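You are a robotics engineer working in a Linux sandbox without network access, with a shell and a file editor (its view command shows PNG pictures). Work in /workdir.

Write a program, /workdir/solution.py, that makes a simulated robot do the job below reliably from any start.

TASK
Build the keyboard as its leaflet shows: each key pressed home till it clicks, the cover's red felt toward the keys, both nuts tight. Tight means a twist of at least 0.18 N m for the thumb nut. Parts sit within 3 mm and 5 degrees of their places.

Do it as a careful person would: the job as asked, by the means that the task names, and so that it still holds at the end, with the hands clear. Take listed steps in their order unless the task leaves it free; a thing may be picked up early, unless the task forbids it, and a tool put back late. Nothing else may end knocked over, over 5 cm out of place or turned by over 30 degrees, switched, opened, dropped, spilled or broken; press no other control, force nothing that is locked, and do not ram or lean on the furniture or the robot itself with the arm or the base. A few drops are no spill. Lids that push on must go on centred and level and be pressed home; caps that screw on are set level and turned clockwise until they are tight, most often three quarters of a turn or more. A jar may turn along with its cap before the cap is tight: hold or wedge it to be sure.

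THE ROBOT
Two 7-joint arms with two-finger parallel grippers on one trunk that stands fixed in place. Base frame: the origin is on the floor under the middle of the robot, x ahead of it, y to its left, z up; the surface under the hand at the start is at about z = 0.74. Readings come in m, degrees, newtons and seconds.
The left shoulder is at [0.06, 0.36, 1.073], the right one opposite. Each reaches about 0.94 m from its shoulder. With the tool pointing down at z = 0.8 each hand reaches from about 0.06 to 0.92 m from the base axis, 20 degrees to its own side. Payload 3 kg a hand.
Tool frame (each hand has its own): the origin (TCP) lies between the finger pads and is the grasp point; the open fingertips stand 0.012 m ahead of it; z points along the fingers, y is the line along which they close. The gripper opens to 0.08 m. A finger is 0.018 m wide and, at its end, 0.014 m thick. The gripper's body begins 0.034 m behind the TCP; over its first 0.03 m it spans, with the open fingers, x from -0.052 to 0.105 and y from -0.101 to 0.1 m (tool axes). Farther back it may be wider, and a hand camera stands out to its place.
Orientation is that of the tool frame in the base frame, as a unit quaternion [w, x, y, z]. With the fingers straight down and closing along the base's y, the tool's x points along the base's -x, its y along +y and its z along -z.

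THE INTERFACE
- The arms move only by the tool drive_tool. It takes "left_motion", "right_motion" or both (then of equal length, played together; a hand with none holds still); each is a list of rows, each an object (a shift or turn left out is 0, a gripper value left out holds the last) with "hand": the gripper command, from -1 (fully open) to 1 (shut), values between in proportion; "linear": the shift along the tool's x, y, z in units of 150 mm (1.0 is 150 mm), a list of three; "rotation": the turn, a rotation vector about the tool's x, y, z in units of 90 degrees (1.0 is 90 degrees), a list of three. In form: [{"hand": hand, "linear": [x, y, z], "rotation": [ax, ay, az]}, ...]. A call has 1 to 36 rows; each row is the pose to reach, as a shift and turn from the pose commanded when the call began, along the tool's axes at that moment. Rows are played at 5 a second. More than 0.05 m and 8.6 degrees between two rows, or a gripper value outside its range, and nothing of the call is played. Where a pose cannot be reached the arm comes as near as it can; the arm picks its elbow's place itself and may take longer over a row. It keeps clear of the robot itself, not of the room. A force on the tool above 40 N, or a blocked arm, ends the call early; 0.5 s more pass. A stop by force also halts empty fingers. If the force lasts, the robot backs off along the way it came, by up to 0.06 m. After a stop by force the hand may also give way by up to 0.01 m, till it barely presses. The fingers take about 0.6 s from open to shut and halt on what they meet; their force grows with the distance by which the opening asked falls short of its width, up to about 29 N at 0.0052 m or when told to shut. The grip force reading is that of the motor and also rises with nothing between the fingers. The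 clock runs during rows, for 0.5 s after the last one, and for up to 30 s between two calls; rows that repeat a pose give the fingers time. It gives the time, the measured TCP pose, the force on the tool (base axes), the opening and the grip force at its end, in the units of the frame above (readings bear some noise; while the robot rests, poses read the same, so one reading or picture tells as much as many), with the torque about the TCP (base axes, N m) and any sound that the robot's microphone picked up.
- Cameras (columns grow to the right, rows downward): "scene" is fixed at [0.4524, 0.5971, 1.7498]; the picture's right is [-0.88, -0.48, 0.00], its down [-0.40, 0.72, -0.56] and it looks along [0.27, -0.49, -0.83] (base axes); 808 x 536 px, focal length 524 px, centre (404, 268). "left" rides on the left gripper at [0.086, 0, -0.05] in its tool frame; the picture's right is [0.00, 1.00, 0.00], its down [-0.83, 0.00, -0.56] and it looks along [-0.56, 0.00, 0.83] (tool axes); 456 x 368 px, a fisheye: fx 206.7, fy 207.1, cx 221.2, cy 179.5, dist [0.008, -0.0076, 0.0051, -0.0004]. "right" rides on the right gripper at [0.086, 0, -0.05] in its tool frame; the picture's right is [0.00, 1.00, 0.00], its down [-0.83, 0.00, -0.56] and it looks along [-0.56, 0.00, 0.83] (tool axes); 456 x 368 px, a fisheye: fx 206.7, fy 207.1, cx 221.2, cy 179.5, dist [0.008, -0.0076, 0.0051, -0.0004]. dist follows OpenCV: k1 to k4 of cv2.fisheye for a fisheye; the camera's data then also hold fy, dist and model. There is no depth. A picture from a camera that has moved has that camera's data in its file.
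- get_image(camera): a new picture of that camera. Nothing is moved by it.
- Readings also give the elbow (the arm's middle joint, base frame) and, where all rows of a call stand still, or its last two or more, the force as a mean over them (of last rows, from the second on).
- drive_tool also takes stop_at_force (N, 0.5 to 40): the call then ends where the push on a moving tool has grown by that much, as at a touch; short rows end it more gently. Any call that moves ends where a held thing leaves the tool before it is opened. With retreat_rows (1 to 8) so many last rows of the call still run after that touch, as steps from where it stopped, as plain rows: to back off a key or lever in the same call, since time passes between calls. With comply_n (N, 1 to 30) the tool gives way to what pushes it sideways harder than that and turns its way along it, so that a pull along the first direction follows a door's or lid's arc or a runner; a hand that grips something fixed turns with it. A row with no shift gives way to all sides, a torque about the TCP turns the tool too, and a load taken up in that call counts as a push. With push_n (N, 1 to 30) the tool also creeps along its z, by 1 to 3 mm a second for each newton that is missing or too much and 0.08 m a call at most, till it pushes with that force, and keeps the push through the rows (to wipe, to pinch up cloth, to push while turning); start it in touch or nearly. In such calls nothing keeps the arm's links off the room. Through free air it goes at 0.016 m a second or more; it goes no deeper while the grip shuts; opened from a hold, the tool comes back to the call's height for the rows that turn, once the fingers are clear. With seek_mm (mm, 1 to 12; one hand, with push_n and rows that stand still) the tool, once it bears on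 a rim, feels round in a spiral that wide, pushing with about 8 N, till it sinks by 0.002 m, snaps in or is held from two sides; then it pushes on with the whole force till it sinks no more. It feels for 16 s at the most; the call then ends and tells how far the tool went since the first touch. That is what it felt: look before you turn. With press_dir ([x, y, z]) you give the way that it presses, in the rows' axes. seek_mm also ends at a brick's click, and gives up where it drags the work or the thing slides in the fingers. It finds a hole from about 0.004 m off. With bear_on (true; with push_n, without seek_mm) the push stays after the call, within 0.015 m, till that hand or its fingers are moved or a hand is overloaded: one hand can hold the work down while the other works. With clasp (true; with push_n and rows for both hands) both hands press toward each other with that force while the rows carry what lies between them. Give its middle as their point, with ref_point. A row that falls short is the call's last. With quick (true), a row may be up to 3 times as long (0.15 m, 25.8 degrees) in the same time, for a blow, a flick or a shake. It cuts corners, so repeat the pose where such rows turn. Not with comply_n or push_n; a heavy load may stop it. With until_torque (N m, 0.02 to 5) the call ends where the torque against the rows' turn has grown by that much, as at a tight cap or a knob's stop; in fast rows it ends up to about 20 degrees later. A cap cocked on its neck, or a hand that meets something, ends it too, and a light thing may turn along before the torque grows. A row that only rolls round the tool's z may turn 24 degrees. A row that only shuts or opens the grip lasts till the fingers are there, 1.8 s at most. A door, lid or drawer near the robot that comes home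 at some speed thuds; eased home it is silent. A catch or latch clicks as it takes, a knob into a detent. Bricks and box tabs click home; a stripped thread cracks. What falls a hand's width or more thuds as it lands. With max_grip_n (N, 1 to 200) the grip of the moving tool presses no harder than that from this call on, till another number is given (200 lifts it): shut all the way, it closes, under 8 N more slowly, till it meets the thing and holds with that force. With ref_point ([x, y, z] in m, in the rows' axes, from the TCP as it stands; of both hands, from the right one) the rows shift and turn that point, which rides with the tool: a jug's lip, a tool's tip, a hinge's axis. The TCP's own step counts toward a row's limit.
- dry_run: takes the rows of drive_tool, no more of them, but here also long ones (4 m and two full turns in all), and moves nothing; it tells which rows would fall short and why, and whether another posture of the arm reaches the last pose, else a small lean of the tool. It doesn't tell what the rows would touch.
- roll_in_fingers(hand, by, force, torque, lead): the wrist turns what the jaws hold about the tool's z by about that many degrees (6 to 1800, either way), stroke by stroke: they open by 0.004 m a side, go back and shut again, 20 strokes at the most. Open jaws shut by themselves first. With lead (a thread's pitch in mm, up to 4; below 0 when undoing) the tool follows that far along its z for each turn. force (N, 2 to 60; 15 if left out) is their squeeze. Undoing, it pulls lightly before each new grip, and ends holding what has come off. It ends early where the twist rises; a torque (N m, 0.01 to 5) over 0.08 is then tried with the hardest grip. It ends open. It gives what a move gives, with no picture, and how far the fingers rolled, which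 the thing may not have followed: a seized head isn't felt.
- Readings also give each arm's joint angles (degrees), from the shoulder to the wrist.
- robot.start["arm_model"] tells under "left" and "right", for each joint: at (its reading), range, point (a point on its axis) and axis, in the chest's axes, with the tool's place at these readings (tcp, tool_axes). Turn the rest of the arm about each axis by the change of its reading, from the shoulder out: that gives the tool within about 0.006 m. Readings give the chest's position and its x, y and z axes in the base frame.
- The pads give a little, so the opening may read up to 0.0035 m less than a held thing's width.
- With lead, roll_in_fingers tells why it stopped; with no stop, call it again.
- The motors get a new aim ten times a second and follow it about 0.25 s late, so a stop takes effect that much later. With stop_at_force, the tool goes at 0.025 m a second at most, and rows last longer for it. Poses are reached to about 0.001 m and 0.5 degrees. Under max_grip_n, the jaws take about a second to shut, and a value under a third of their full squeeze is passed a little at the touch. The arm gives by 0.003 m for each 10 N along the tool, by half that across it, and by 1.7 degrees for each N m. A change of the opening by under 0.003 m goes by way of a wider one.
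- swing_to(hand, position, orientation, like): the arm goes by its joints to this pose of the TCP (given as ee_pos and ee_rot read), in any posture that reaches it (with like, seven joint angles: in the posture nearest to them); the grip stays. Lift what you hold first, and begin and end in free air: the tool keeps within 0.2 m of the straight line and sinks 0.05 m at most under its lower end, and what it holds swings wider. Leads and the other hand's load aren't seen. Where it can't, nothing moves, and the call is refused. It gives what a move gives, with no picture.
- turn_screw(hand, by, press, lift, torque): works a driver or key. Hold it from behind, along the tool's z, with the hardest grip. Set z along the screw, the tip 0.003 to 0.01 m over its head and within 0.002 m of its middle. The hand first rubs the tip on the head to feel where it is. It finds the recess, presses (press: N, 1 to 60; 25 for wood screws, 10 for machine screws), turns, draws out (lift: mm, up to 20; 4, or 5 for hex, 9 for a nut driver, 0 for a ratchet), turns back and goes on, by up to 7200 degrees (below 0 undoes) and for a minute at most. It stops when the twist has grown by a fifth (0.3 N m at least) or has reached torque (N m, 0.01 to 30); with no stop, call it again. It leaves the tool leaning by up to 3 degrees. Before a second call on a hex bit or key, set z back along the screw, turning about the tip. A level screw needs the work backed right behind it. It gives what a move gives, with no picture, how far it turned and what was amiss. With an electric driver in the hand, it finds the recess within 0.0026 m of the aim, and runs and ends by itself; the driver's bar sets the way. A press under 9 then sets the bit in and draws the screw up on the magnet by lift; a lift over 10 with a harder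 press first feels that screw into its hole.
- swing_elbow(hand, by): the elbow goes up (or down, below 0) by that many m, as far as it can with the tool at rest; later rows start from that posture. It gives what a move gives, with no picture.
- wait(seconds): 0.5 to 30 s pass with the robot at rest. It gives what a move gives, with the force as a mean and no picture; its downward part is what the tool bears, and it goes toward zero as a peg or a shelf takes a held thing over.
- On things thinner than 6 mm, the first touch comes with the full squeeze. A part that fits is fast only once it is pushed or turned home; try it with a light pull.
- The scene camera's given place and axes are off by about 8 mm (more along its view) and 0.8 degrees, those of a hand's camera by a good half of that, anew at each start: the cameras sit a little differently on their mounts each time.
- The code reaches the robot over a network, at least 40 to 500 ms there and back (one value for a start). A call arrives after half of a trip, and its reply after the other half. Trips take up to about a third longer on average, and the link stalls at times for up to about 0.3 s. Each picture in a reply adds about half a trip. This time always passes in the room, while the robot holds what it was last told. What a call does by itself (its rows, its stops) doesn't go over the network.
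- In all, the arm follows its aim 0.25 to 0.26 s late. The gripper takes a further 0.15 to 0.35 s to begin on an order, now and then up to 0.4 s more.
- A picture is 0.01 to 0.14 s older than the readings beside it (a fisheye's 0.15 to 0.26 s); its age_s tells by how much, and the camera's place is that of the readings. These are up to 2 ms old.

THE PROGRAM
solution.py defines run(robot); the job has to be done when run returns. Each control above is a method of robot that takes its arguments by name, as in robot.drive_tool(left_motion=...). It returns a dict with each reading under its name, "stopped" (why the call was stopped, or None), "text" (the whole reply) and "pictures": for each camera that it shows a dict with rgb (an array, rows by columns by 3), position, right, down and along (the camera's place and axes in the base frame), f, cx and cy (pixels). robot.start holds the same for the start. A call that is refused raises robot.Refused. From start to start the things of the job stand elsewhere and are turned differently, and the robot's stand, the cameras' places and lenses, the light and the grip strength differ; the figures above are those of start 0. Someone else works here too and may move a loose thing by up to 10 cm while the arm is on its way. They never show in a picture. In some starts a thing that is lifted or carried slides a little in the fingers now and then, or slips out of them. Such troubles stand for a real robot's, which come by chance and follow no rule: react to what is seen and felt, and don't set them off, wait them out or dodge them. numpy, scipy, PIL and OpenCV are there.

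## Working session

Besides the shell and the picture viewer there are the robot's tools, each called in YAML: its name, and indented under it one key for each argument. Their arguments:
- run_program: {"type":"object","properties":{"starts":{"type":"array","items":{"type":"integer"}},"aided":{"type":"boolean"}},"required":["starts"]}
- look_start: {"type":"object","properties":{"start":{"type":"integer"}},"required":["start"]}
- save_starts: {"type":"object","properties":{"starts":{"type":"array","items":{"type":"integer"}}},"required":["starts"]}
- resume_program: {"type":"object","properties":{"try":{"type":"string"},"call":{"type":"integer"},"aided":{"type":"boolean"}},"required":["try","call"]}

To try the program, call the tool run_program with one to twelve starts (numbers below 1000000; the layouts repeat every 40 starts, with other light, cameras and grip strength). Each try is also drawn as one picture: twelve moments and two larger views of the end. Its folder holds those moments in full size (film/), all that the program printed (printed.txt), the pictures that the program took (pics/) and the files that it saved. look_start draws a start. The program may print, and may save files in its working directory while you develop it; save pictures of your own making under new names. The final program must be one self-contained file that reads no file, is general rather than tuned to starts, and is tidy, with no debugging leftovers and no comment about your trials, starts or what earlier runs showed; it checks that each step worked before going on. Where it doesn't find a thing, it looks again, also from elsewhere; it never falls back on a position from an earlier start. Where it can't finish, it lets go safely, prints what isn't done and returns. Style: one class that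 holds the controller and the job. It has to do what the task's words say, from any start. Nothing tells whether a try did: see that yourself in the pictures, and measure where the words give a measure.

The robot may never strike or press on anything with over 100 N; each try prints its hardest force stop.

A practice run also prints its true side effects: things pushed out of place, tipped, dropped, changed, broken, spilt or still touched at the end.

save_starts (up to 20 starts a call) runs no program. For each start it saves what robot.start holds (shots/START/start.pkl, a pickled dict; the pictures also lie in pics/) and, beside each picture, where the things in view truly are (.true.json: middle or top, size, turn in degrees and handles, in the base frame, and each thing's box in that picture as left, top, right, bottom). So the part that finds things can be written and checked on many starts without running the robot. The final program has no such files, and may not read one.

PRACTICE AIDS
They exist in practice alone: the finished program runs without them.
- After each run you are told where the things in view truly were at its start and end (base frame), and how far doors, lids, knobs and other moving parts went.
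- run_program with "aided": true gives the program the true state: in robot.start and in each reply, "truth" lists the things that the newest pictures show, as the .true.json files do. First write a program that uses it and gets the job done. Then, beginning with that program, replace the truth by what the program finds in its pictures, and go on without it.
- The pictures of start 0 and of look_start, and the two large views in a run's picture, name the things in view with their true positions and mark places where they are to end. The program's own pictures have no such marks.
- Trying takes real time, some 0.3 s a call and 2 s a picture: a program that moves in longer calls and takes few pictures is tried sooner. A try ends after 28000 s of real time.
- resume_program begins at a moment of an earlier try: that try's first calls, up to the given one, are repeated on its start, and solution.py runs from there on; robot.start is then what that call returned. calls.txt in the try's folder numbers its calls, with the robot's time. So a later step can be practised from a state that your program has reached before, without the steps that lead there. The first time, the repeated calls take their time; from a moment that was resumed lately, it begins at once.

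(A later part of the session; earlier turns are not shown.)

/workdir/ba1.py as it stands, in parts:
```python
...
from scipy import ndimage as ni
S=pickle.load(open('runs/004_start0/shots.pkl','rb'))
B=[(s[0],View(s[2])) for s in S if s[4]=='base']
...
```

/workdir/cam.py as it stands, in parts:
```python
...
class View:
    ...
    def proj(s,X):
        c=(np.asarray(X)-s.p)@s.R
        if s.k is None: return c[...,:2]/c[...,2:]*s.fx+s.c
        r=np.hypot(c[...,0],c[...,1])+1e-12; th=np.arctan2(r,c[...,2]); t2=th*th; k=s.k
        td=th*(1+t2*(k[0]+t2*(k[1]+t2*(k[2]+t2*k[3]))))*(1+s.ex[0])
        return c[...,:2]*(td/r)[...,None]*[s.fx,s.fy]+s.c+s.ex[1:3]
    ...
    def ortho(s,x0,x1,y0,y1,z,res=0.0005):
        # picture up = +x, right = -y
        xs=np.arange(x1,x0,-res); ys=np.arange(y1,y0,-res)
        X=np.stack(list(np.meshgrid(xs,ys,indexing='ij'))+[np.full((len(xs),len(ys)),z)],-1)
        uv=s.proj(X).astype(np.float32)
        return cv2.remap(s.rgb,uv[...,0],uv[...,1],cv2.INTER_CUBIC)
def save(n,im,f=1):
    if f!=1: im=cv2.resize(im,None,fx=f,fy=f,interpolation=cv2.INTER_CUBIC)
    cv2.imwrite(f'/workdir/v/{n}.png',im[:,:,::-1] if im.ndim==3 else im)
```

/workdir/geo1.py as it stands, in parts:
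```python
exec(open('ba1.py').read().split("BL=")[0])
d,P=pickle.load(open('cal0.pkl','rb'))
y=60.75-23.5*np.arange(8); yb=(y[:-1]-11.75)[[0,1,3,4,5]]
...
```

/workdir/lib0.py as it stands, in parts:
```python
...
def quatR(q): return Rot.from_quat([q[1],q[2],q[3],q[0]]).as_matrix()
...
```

View /workdir/v/a.png

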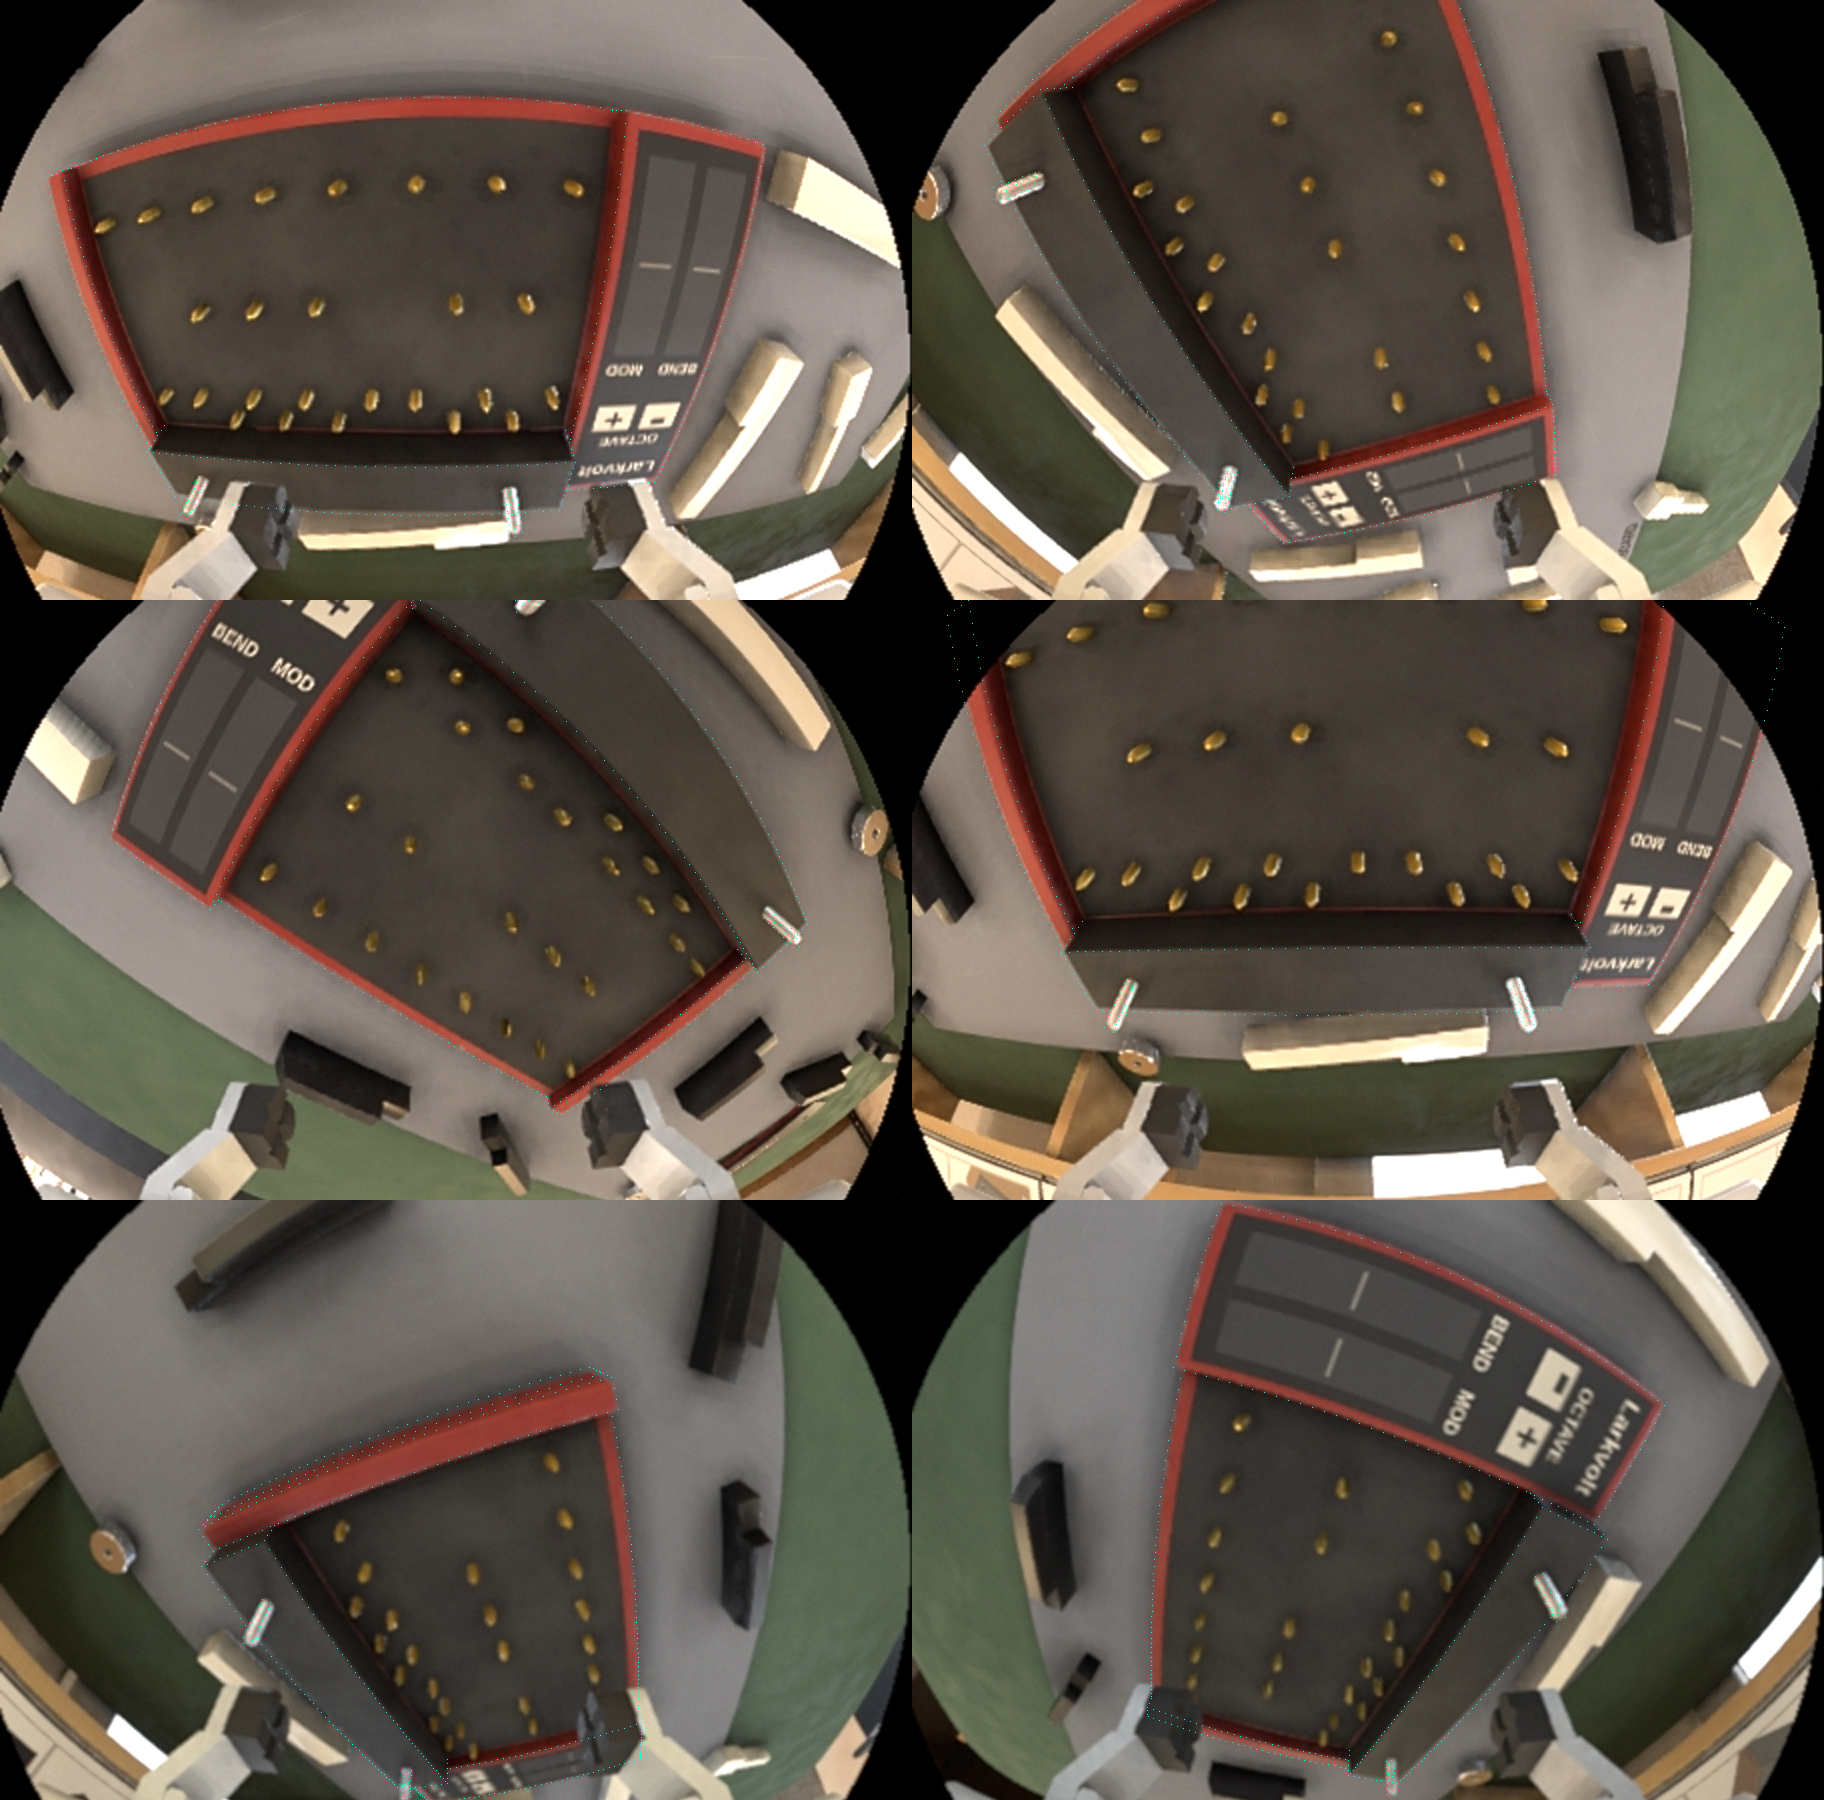

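```bash
cd /workdir; mkdir -p src; cat > src/a_head.py <<'E'
"""Builds the one-octave keyboard kit with two arms.

Everything is found with the hand cameras, by fitting solid models of the kit to the pictures.
Poses are 4 x 4 matrices; lengths are in metres, except in the kit's dimensions (mm).
The axes of the case and of every part: x toward the rear, y to the player's left, z up.
"""
import itertools
from types import SimpleNamespace as Record

import cv2
import numpy as np
from scipy import ndimage
from scipy.optimize import least_squares
from scipy.spatial import ConvexHull
from scipy.spatial.transform import Rotation

cv2.setNumThreads(1)

MM = 0.001
X, Y, Z = np.eye(3)


E
cat > src/b_geom.py <<'E'
# ---------------------------------------------------------------- frames and solids

def unit(v):
    return v / (np.linalg.norm(v, axis=-1, keepdims=True) + 1e-12)


def shift(offset):
    pose = np.eye(4)
    pose[:3, 3] = offset
    return pose


def turn(axis, degrees=1.0):
    """The turn by the rotation vector axis * degrees."""
    pose = np.eye(4)
    pose[:3, :3] = cv2.Rodrigues(np.radians(np.asarray(axis, float) * degrees))[0]
    return pose


def turn_of(pose):
    """The rotation vector of a pose, in degrees."""
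    return Rotation.from_matrix(pose[:3, :3]).as_rotvec(degrees=True)


def turn_onto(a, b):
    """The shortest turn that takes direction a onto direction b."""
    normal = np.cross(a, b)
    return turn(unit(normal), np.degrees(np.arctan2(np.linalg.norm(normal), np.dot(a, b))))


def angle(a, b):
    return np.degrees(np.arccos(np.clip(unit(a) @ unit(b), -1, 1)))


def heading(v):
    return np.degrees(np.arctan2(v[1], v[0]))


def wrap(degrees):
    return (degrees + 180) % 360 - 180


def inverse(pose):
    result = np.eye(4)
    result[:3, :3] = pose[:3, :3].T
    result[:3, 3] = -pose[:3, :3].T @ pose[:3, 3]
    return result


def carry(pose, points):
    return points @ pose[:3, :3].T + pose[:3, 3]


def spun(pose, rotation):
    """The pose, turned about its own origin by a turn given in the outer axes."""
    result = pose.copy()
    result[:3, :3] = rotation[:3, :3] @ pose[:3, :3]
    return result


def gap(a, b):
    """How far two poses are apart: metres and degrees."""
    return np.linalg.norm(a[:3, 3] - b[:3, 3]), np.linalg.norm(turn_of(inverse(a) @ b))


def box(xs, ys, zs):
    return np.array(list(itertools.product(xs, ys, zs)), float) * MM


def drum(x, y, radius, zs, sides=24):
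    angles = np.linspace(0, 2 * np.pi, sides, endpoint=False)
    return np.array([(x + radius * np.cos(a), y + radius * np.sin(a), z)
                     for a in angles for z in zs]) * MM


def solid(*pieces, prints=(), spacing=3 * MM):
    """A union of convex pieces, each given by its corners, with points along its edges.

    prints are outlines (lists of corners) drawn on faces that look up.
    """
    planes, edges = [], []
    for corners in pieces:
        hull = ConvexHull(corners)
        normals = hull.equations[:, :3]
        planes.append(np.unique(hull.equations.round(7), axis=0))
        for face, neighbours in enumerate(hull.neighbors):
            for opposite, other in enumerate(neighbours):
                if other > face and normals[face] @ normals[other] < 0.9999:
                    ends = corners[np.delete(hull.simplices[face], opposite)]
                    edges.append((*ends, normals[face], normals[other]))
    for outline in prints:
        edges += [(a, b, Z, Z) for a, b in zip(outline, outline[1:])]
    points, along, faces, length = [], [], [], []
    for a, b, first, second in edges:
        count = max(1, round(np.linalg.norm(b - a) / spacing))
        points += [a + (b - a) * (i + 0.5) / count for i in range(count)]
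        along += [unit(b - a)] * count
        faces += [(first, second)] * count
        length += [np.linalg.norm(b - a) / count] * count
    points, along, faces, length = map(np.array, (points, along, faces, length))
    shape = Record(planes=np.vstack(planes), corners=np.vstack(pieces),
                   starts=np.cumsum([0] + [len(p) for p in planes[:-1]]))
    bend = np.sum(faces[:, 0] * faces[:, 1], axis=1)
    printed = bend > 0.9999
    real = np.ones(len(points), bool)
    for this, other in ((0, 1), (1, 0)):
        onward = unit(faces[:, other] - bend[:, None] * faces[:, this])
        real &= printed | ~contains(shape, points + (0.3 * onward - 0.02 * faces[:, this]) * MM)
    shape.points, shape.along, shape.faces = points[real], along[real], faces[real]
    shape.length, shape.sharp = length[real], (printed | (bend < 0.9))[real]
    return shape


def assembled(members):
    """One solid made of (solid, pose) members."""
    shape = Record()
    shape.planes = np.vstack([s.planes @ inverse(pose) for s, pose in members])
    counts = np.cumsum([0] + [len(s.planes) for s, _ in members])
    shape.starts = np.concatenate([s.starts + n for (s, _), n in zip(members, counts)])
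    for name in ("points", "corners"):
        setattr(shape, name, np.vstack([carry(pose, getattr(s, name)) for s, pose in members]))
    for name in ("along", "faces"):
        setattr(shape, name, np.vstack([getattr(s, name) @ pose[:3, :3].T for s, pose in members]))
    for name in ("length", "sharp"):
        setattr(shape, name, np.concatenate([getattr(s, name) for s, _ in members]))
    return shape


def distance_to(shape, points):
    """Roughly how far points lie outside a solid; below zero inside."""
    heights = points @ shape.planes[:, :3].T + shape.planes[:, 3]
    return np.maximum.reduceat(heights, shape.starts, axis=1).min(axis=1)


def contains(shape, points):
    return distance_to(shape, points) < 0


def hides(shape, eye, points, margin=-0.05 * MM):
    """Which points the solid, grown by margin, hides from the eye."""
    normals, offsets = shape.planes[:, :3], shape.planes[:, 3] - margin
    near, far = normals @ eye + offsets, points @ normals.T + offsets
    crossing = near / np.where(near == far, 1e-12, near - far)
    enter = np.where(near > 0, np.where(far < 0, crossing, 2.0), 0.0)
    leave = np.where((near <= 0) & (far > 0), crossing, 1.0)
    return (np.maximum.reduceat(enter, shape.starts, axis=1)
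            < np.minimum.reduceat(leave, shape.starts, axis=1)).any(axis=1)


E
cat > t_fing.py <<'E'
from cam import *; import eng
exec(open('src/a_head.py').read()+open('src/b_geom.py').read())
S=pickle.load(open('runs/004_start0/shots.pkl','rb')); d,_=pickle.load(open('cal0.pkl','rb'))
def finger(w):
    P=[]
    for s in (1,-1):
        P.append(box((-9,9),(s*w,s*(w+14)),(-9,12)))
        P.append(np.vstack([box((-9,9),(s*(w+7),s*(w+14)),(-9,)),box((-10.5,10.5),(s*(w+12),s*(w+26)),(-34,))]))
    return solid(*P,box((-30,30),(-100,100),(-80,-34)),spacing=1*MM)
ims=[]
for i,w in ((45,40),(23,7.8),(21,24),(8,40)):
    h,st,pic,_,_=S[i]; v=View(pic,d[h][:6]); T=np.eye(4); T[:3,:3]=quatR(st[h+'_ee_rot']); T[:3,3]=st[h+'_ee_pos']
    f=finger(w); q=f.points[~hides(f,carry(inverse(T),v.p),f.points)]
    im=cv2.resize(np.clip(v.rgb*1.4,0,255).astype(np.uint8),None,fx=4,fy=4,interpolation=cv2.INTER_CUBIC)
    for u in v.proj(carry(T,q))*4+1.5: cv2.circle(im,(int(round(u[0])),int(round(u[1]))),1,(0,255,255))
    ims.append(im[920:1420,100:1700])
save('a',np.vstack(ims))
# board & stand
ims=[]
for st in (2,13,35):
    S,T=pickle.load(open(f'runs/005_start{st}/shots.pkl','rb'))
    V=[View(s[2]) for s in S if s[4]=='survey']
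    xs=np.arange(1.1,0.3,-.001); ys=np.arange(.65,-.65,-.001); P=np.stack(list(np.meshgrid(xs,ys,indexing='ij'))+[np.full((len(xs),len(ys)),.752)],-1)
    dist=np.array([np.linalg.norm(P-v.p-[0.08,0,0],axis=-1) for v in V]); O=np.array([v.ortho(.3,1.1,-.65,.65,.752,.001) for v in V])
    im=np.take_along_axis(O,dist.argmin(0)[None,...,None],0)[0]; im=np.clip(im*1.4,0,255).astype(np.uint8)
    for k in range(-6,7): cv2.line(im,(650-k*100,0),(650-k*100,800),(0,255,255)); cv2.putText(im,str(k/10),(652-k*100,690),0,.4,(0,255,255))
    for k in range(4,11): cv2.line(im,(0,1100-k*100),(1300,1100-k*100),(0,255,255)); cv2.putText(im,str(k/10),(2,1098-k*100),0,.4,(0,255,255))
    ims.append(im[100:700])
save('b',np.vstack(ims))
E
python3 t_fing.py
```

```text
(no output)
```

View /workdir/v/a.png

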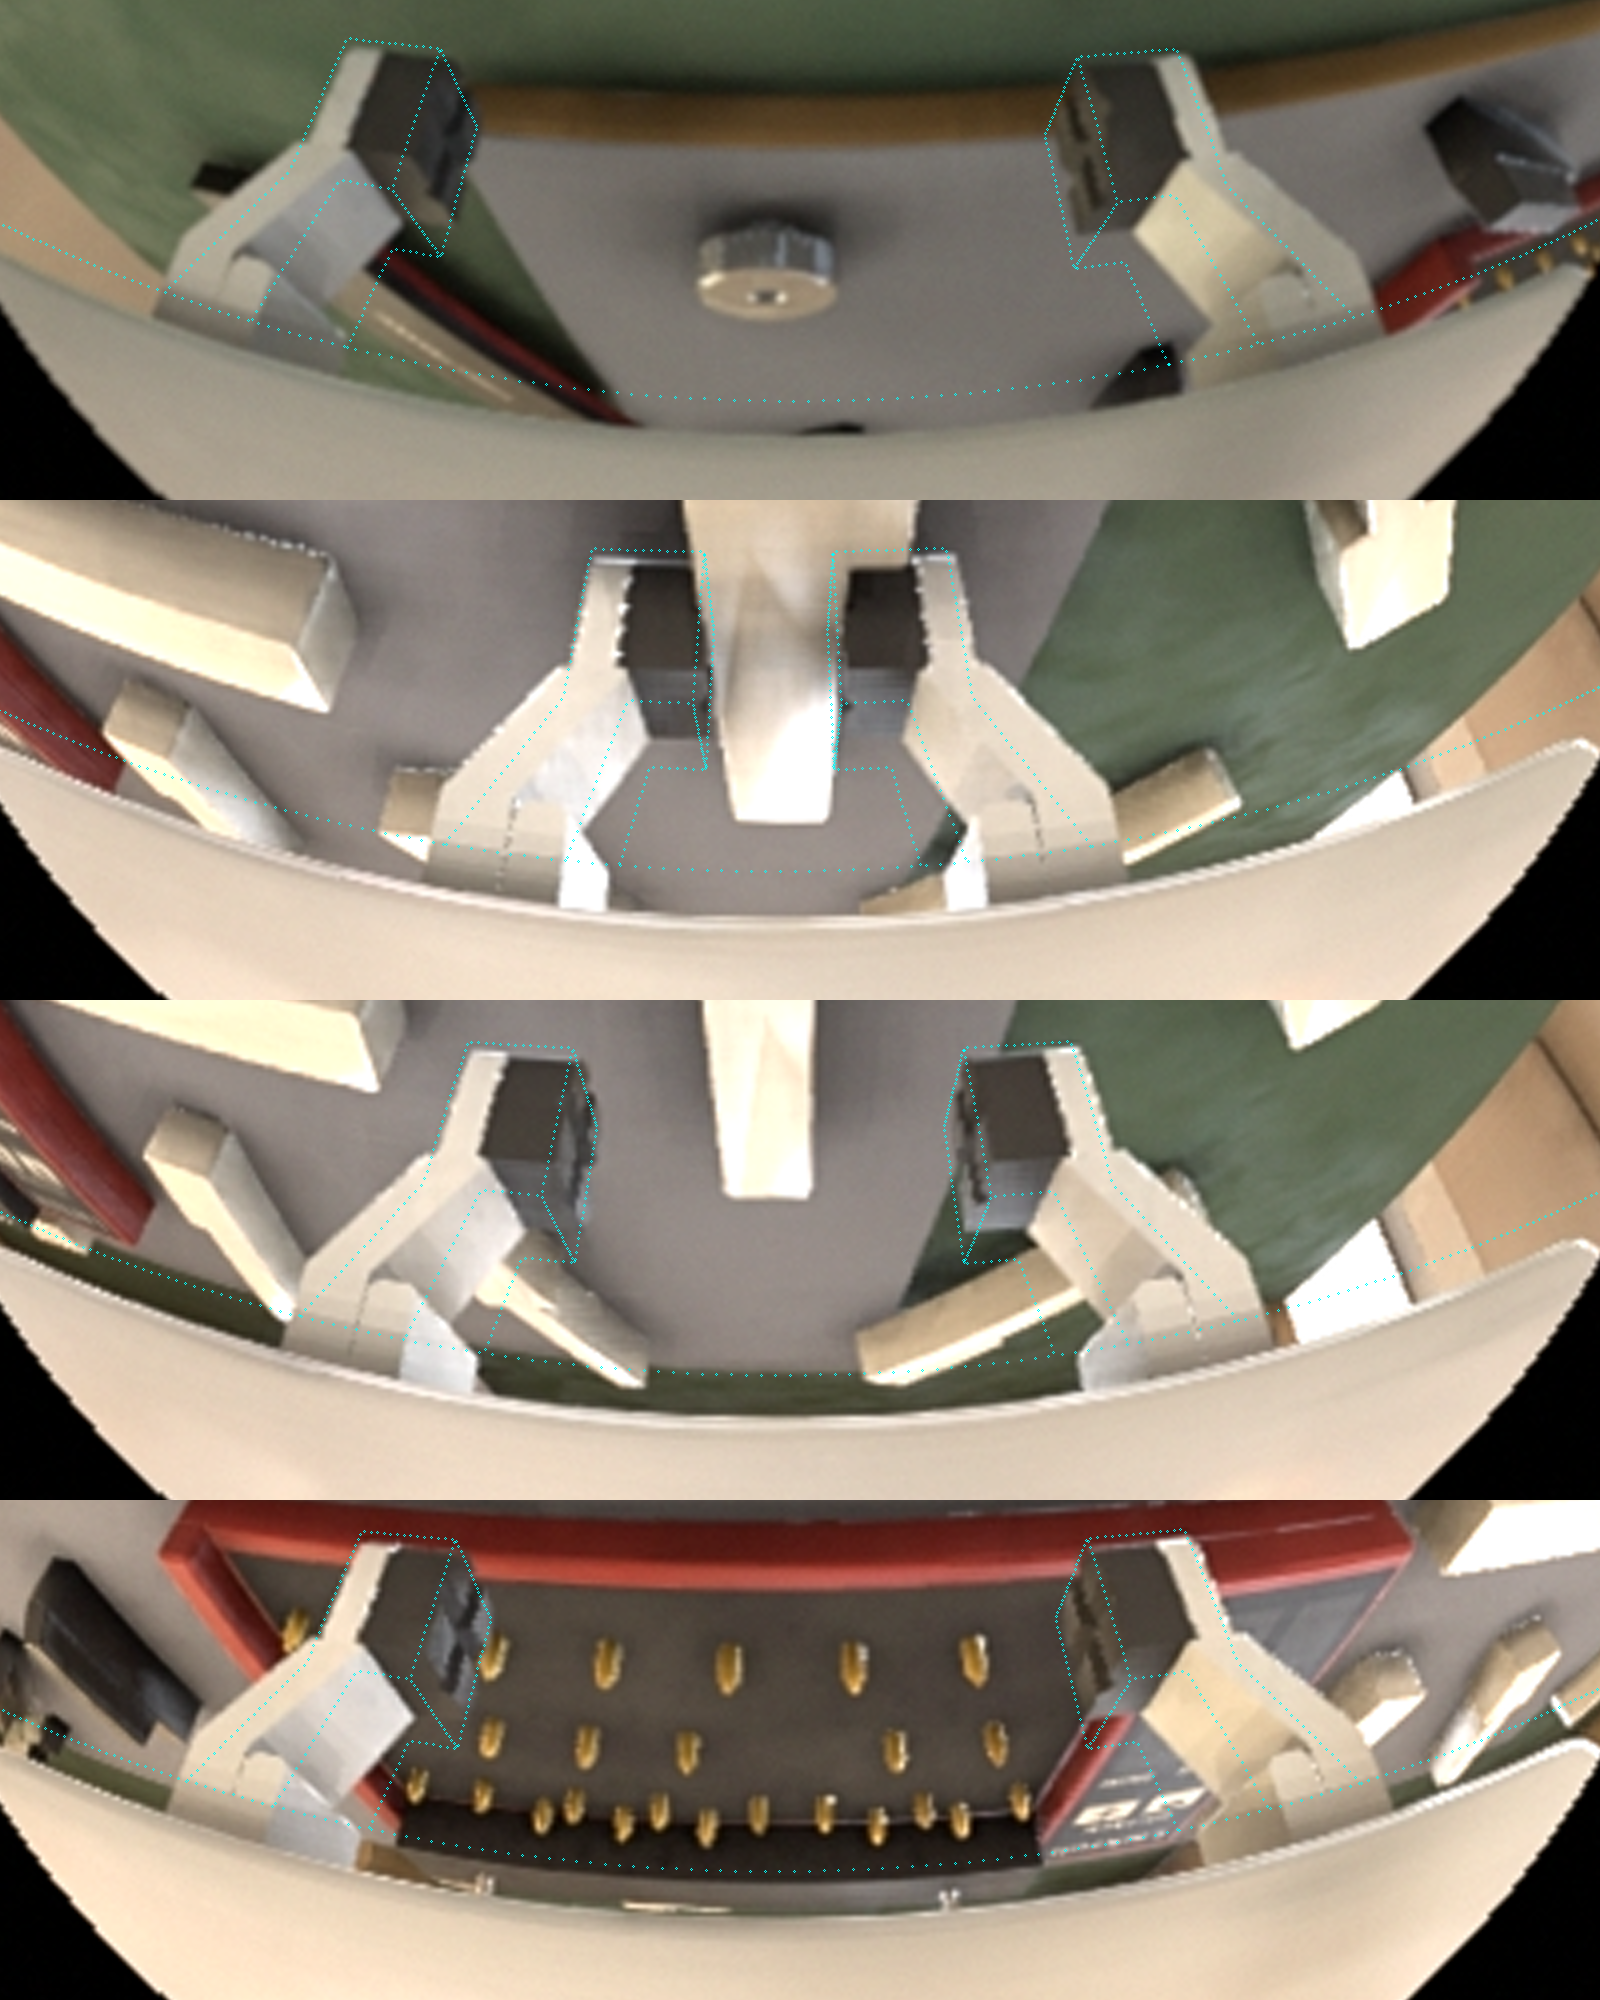

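View /workdir/v/b.png

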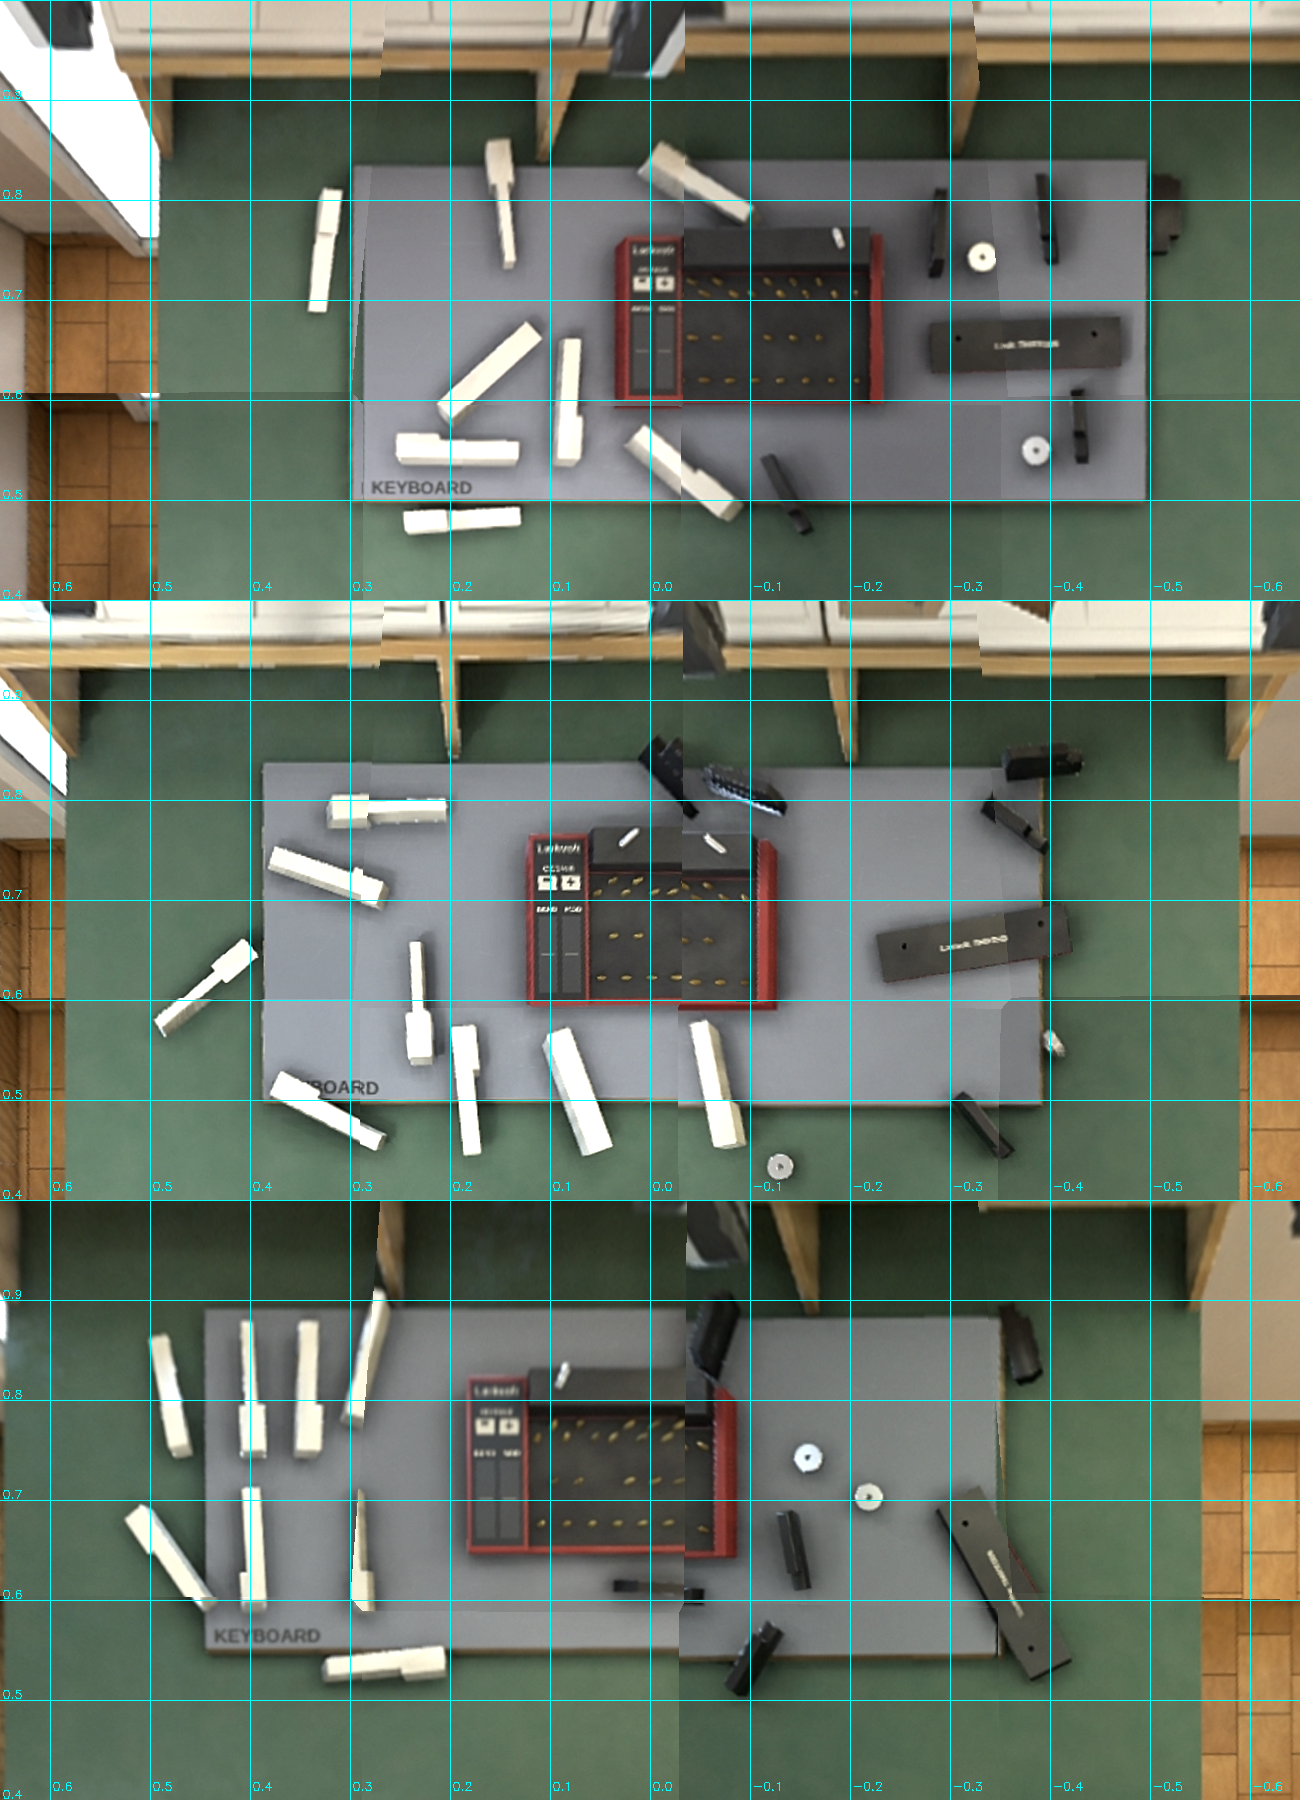

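```bash
cd /workdir; cat > geo3.py <<'E'
from cam import *
S=pickle.load(open('runs/004_start0/shots.pkl','rb')); d,_=pickle.load(open('cal0.pkl','rb'))
V=[View(S[i][2],d[S[i][0]][:6]) for i in (10,11,12,20,2,25)]
ims=[]
def ov(v):
    im=cv2.resize(v.rgb,None,fx=2,fy=2,interpolation=cv2.INTER_CUBIC)
    def line(a,b,c):
        for u in v.proj(np.linspace(a,b,80))*2+.5: cv2.circle(im,(int(round(u[0])),int(round(u[1]))),1,c)
    x0,z0,x1,z1=0.905,0.815,1.05,1.055
    line([x0,-.65,z0],[x0,.55,z0],(0,255,255)); line([x1,-.65,z1],[x1,.55,z1],(0,255,255)); line([x0,.55,z0],[x1,.55,z1],(0,255,255))
    for y in (.54,.15,-.25): line([.9,y,.74],[.9,y,.81],(255,0,255))
    line([.89,-.445,.752],[.89,.345,.752],(255,255,0));line([.55,.345,.752],[.89,.345,.752],(255,255,0));line([.55,.345,.752],[.55,-.445,.752],(255,255,0))
    return im
save('a',np.vstack([np.hstack([ov(V[i]),ov(V[i+1])]) for i in (0,2)]))
E
python3 geo3.py
```

```text
(no output)
```

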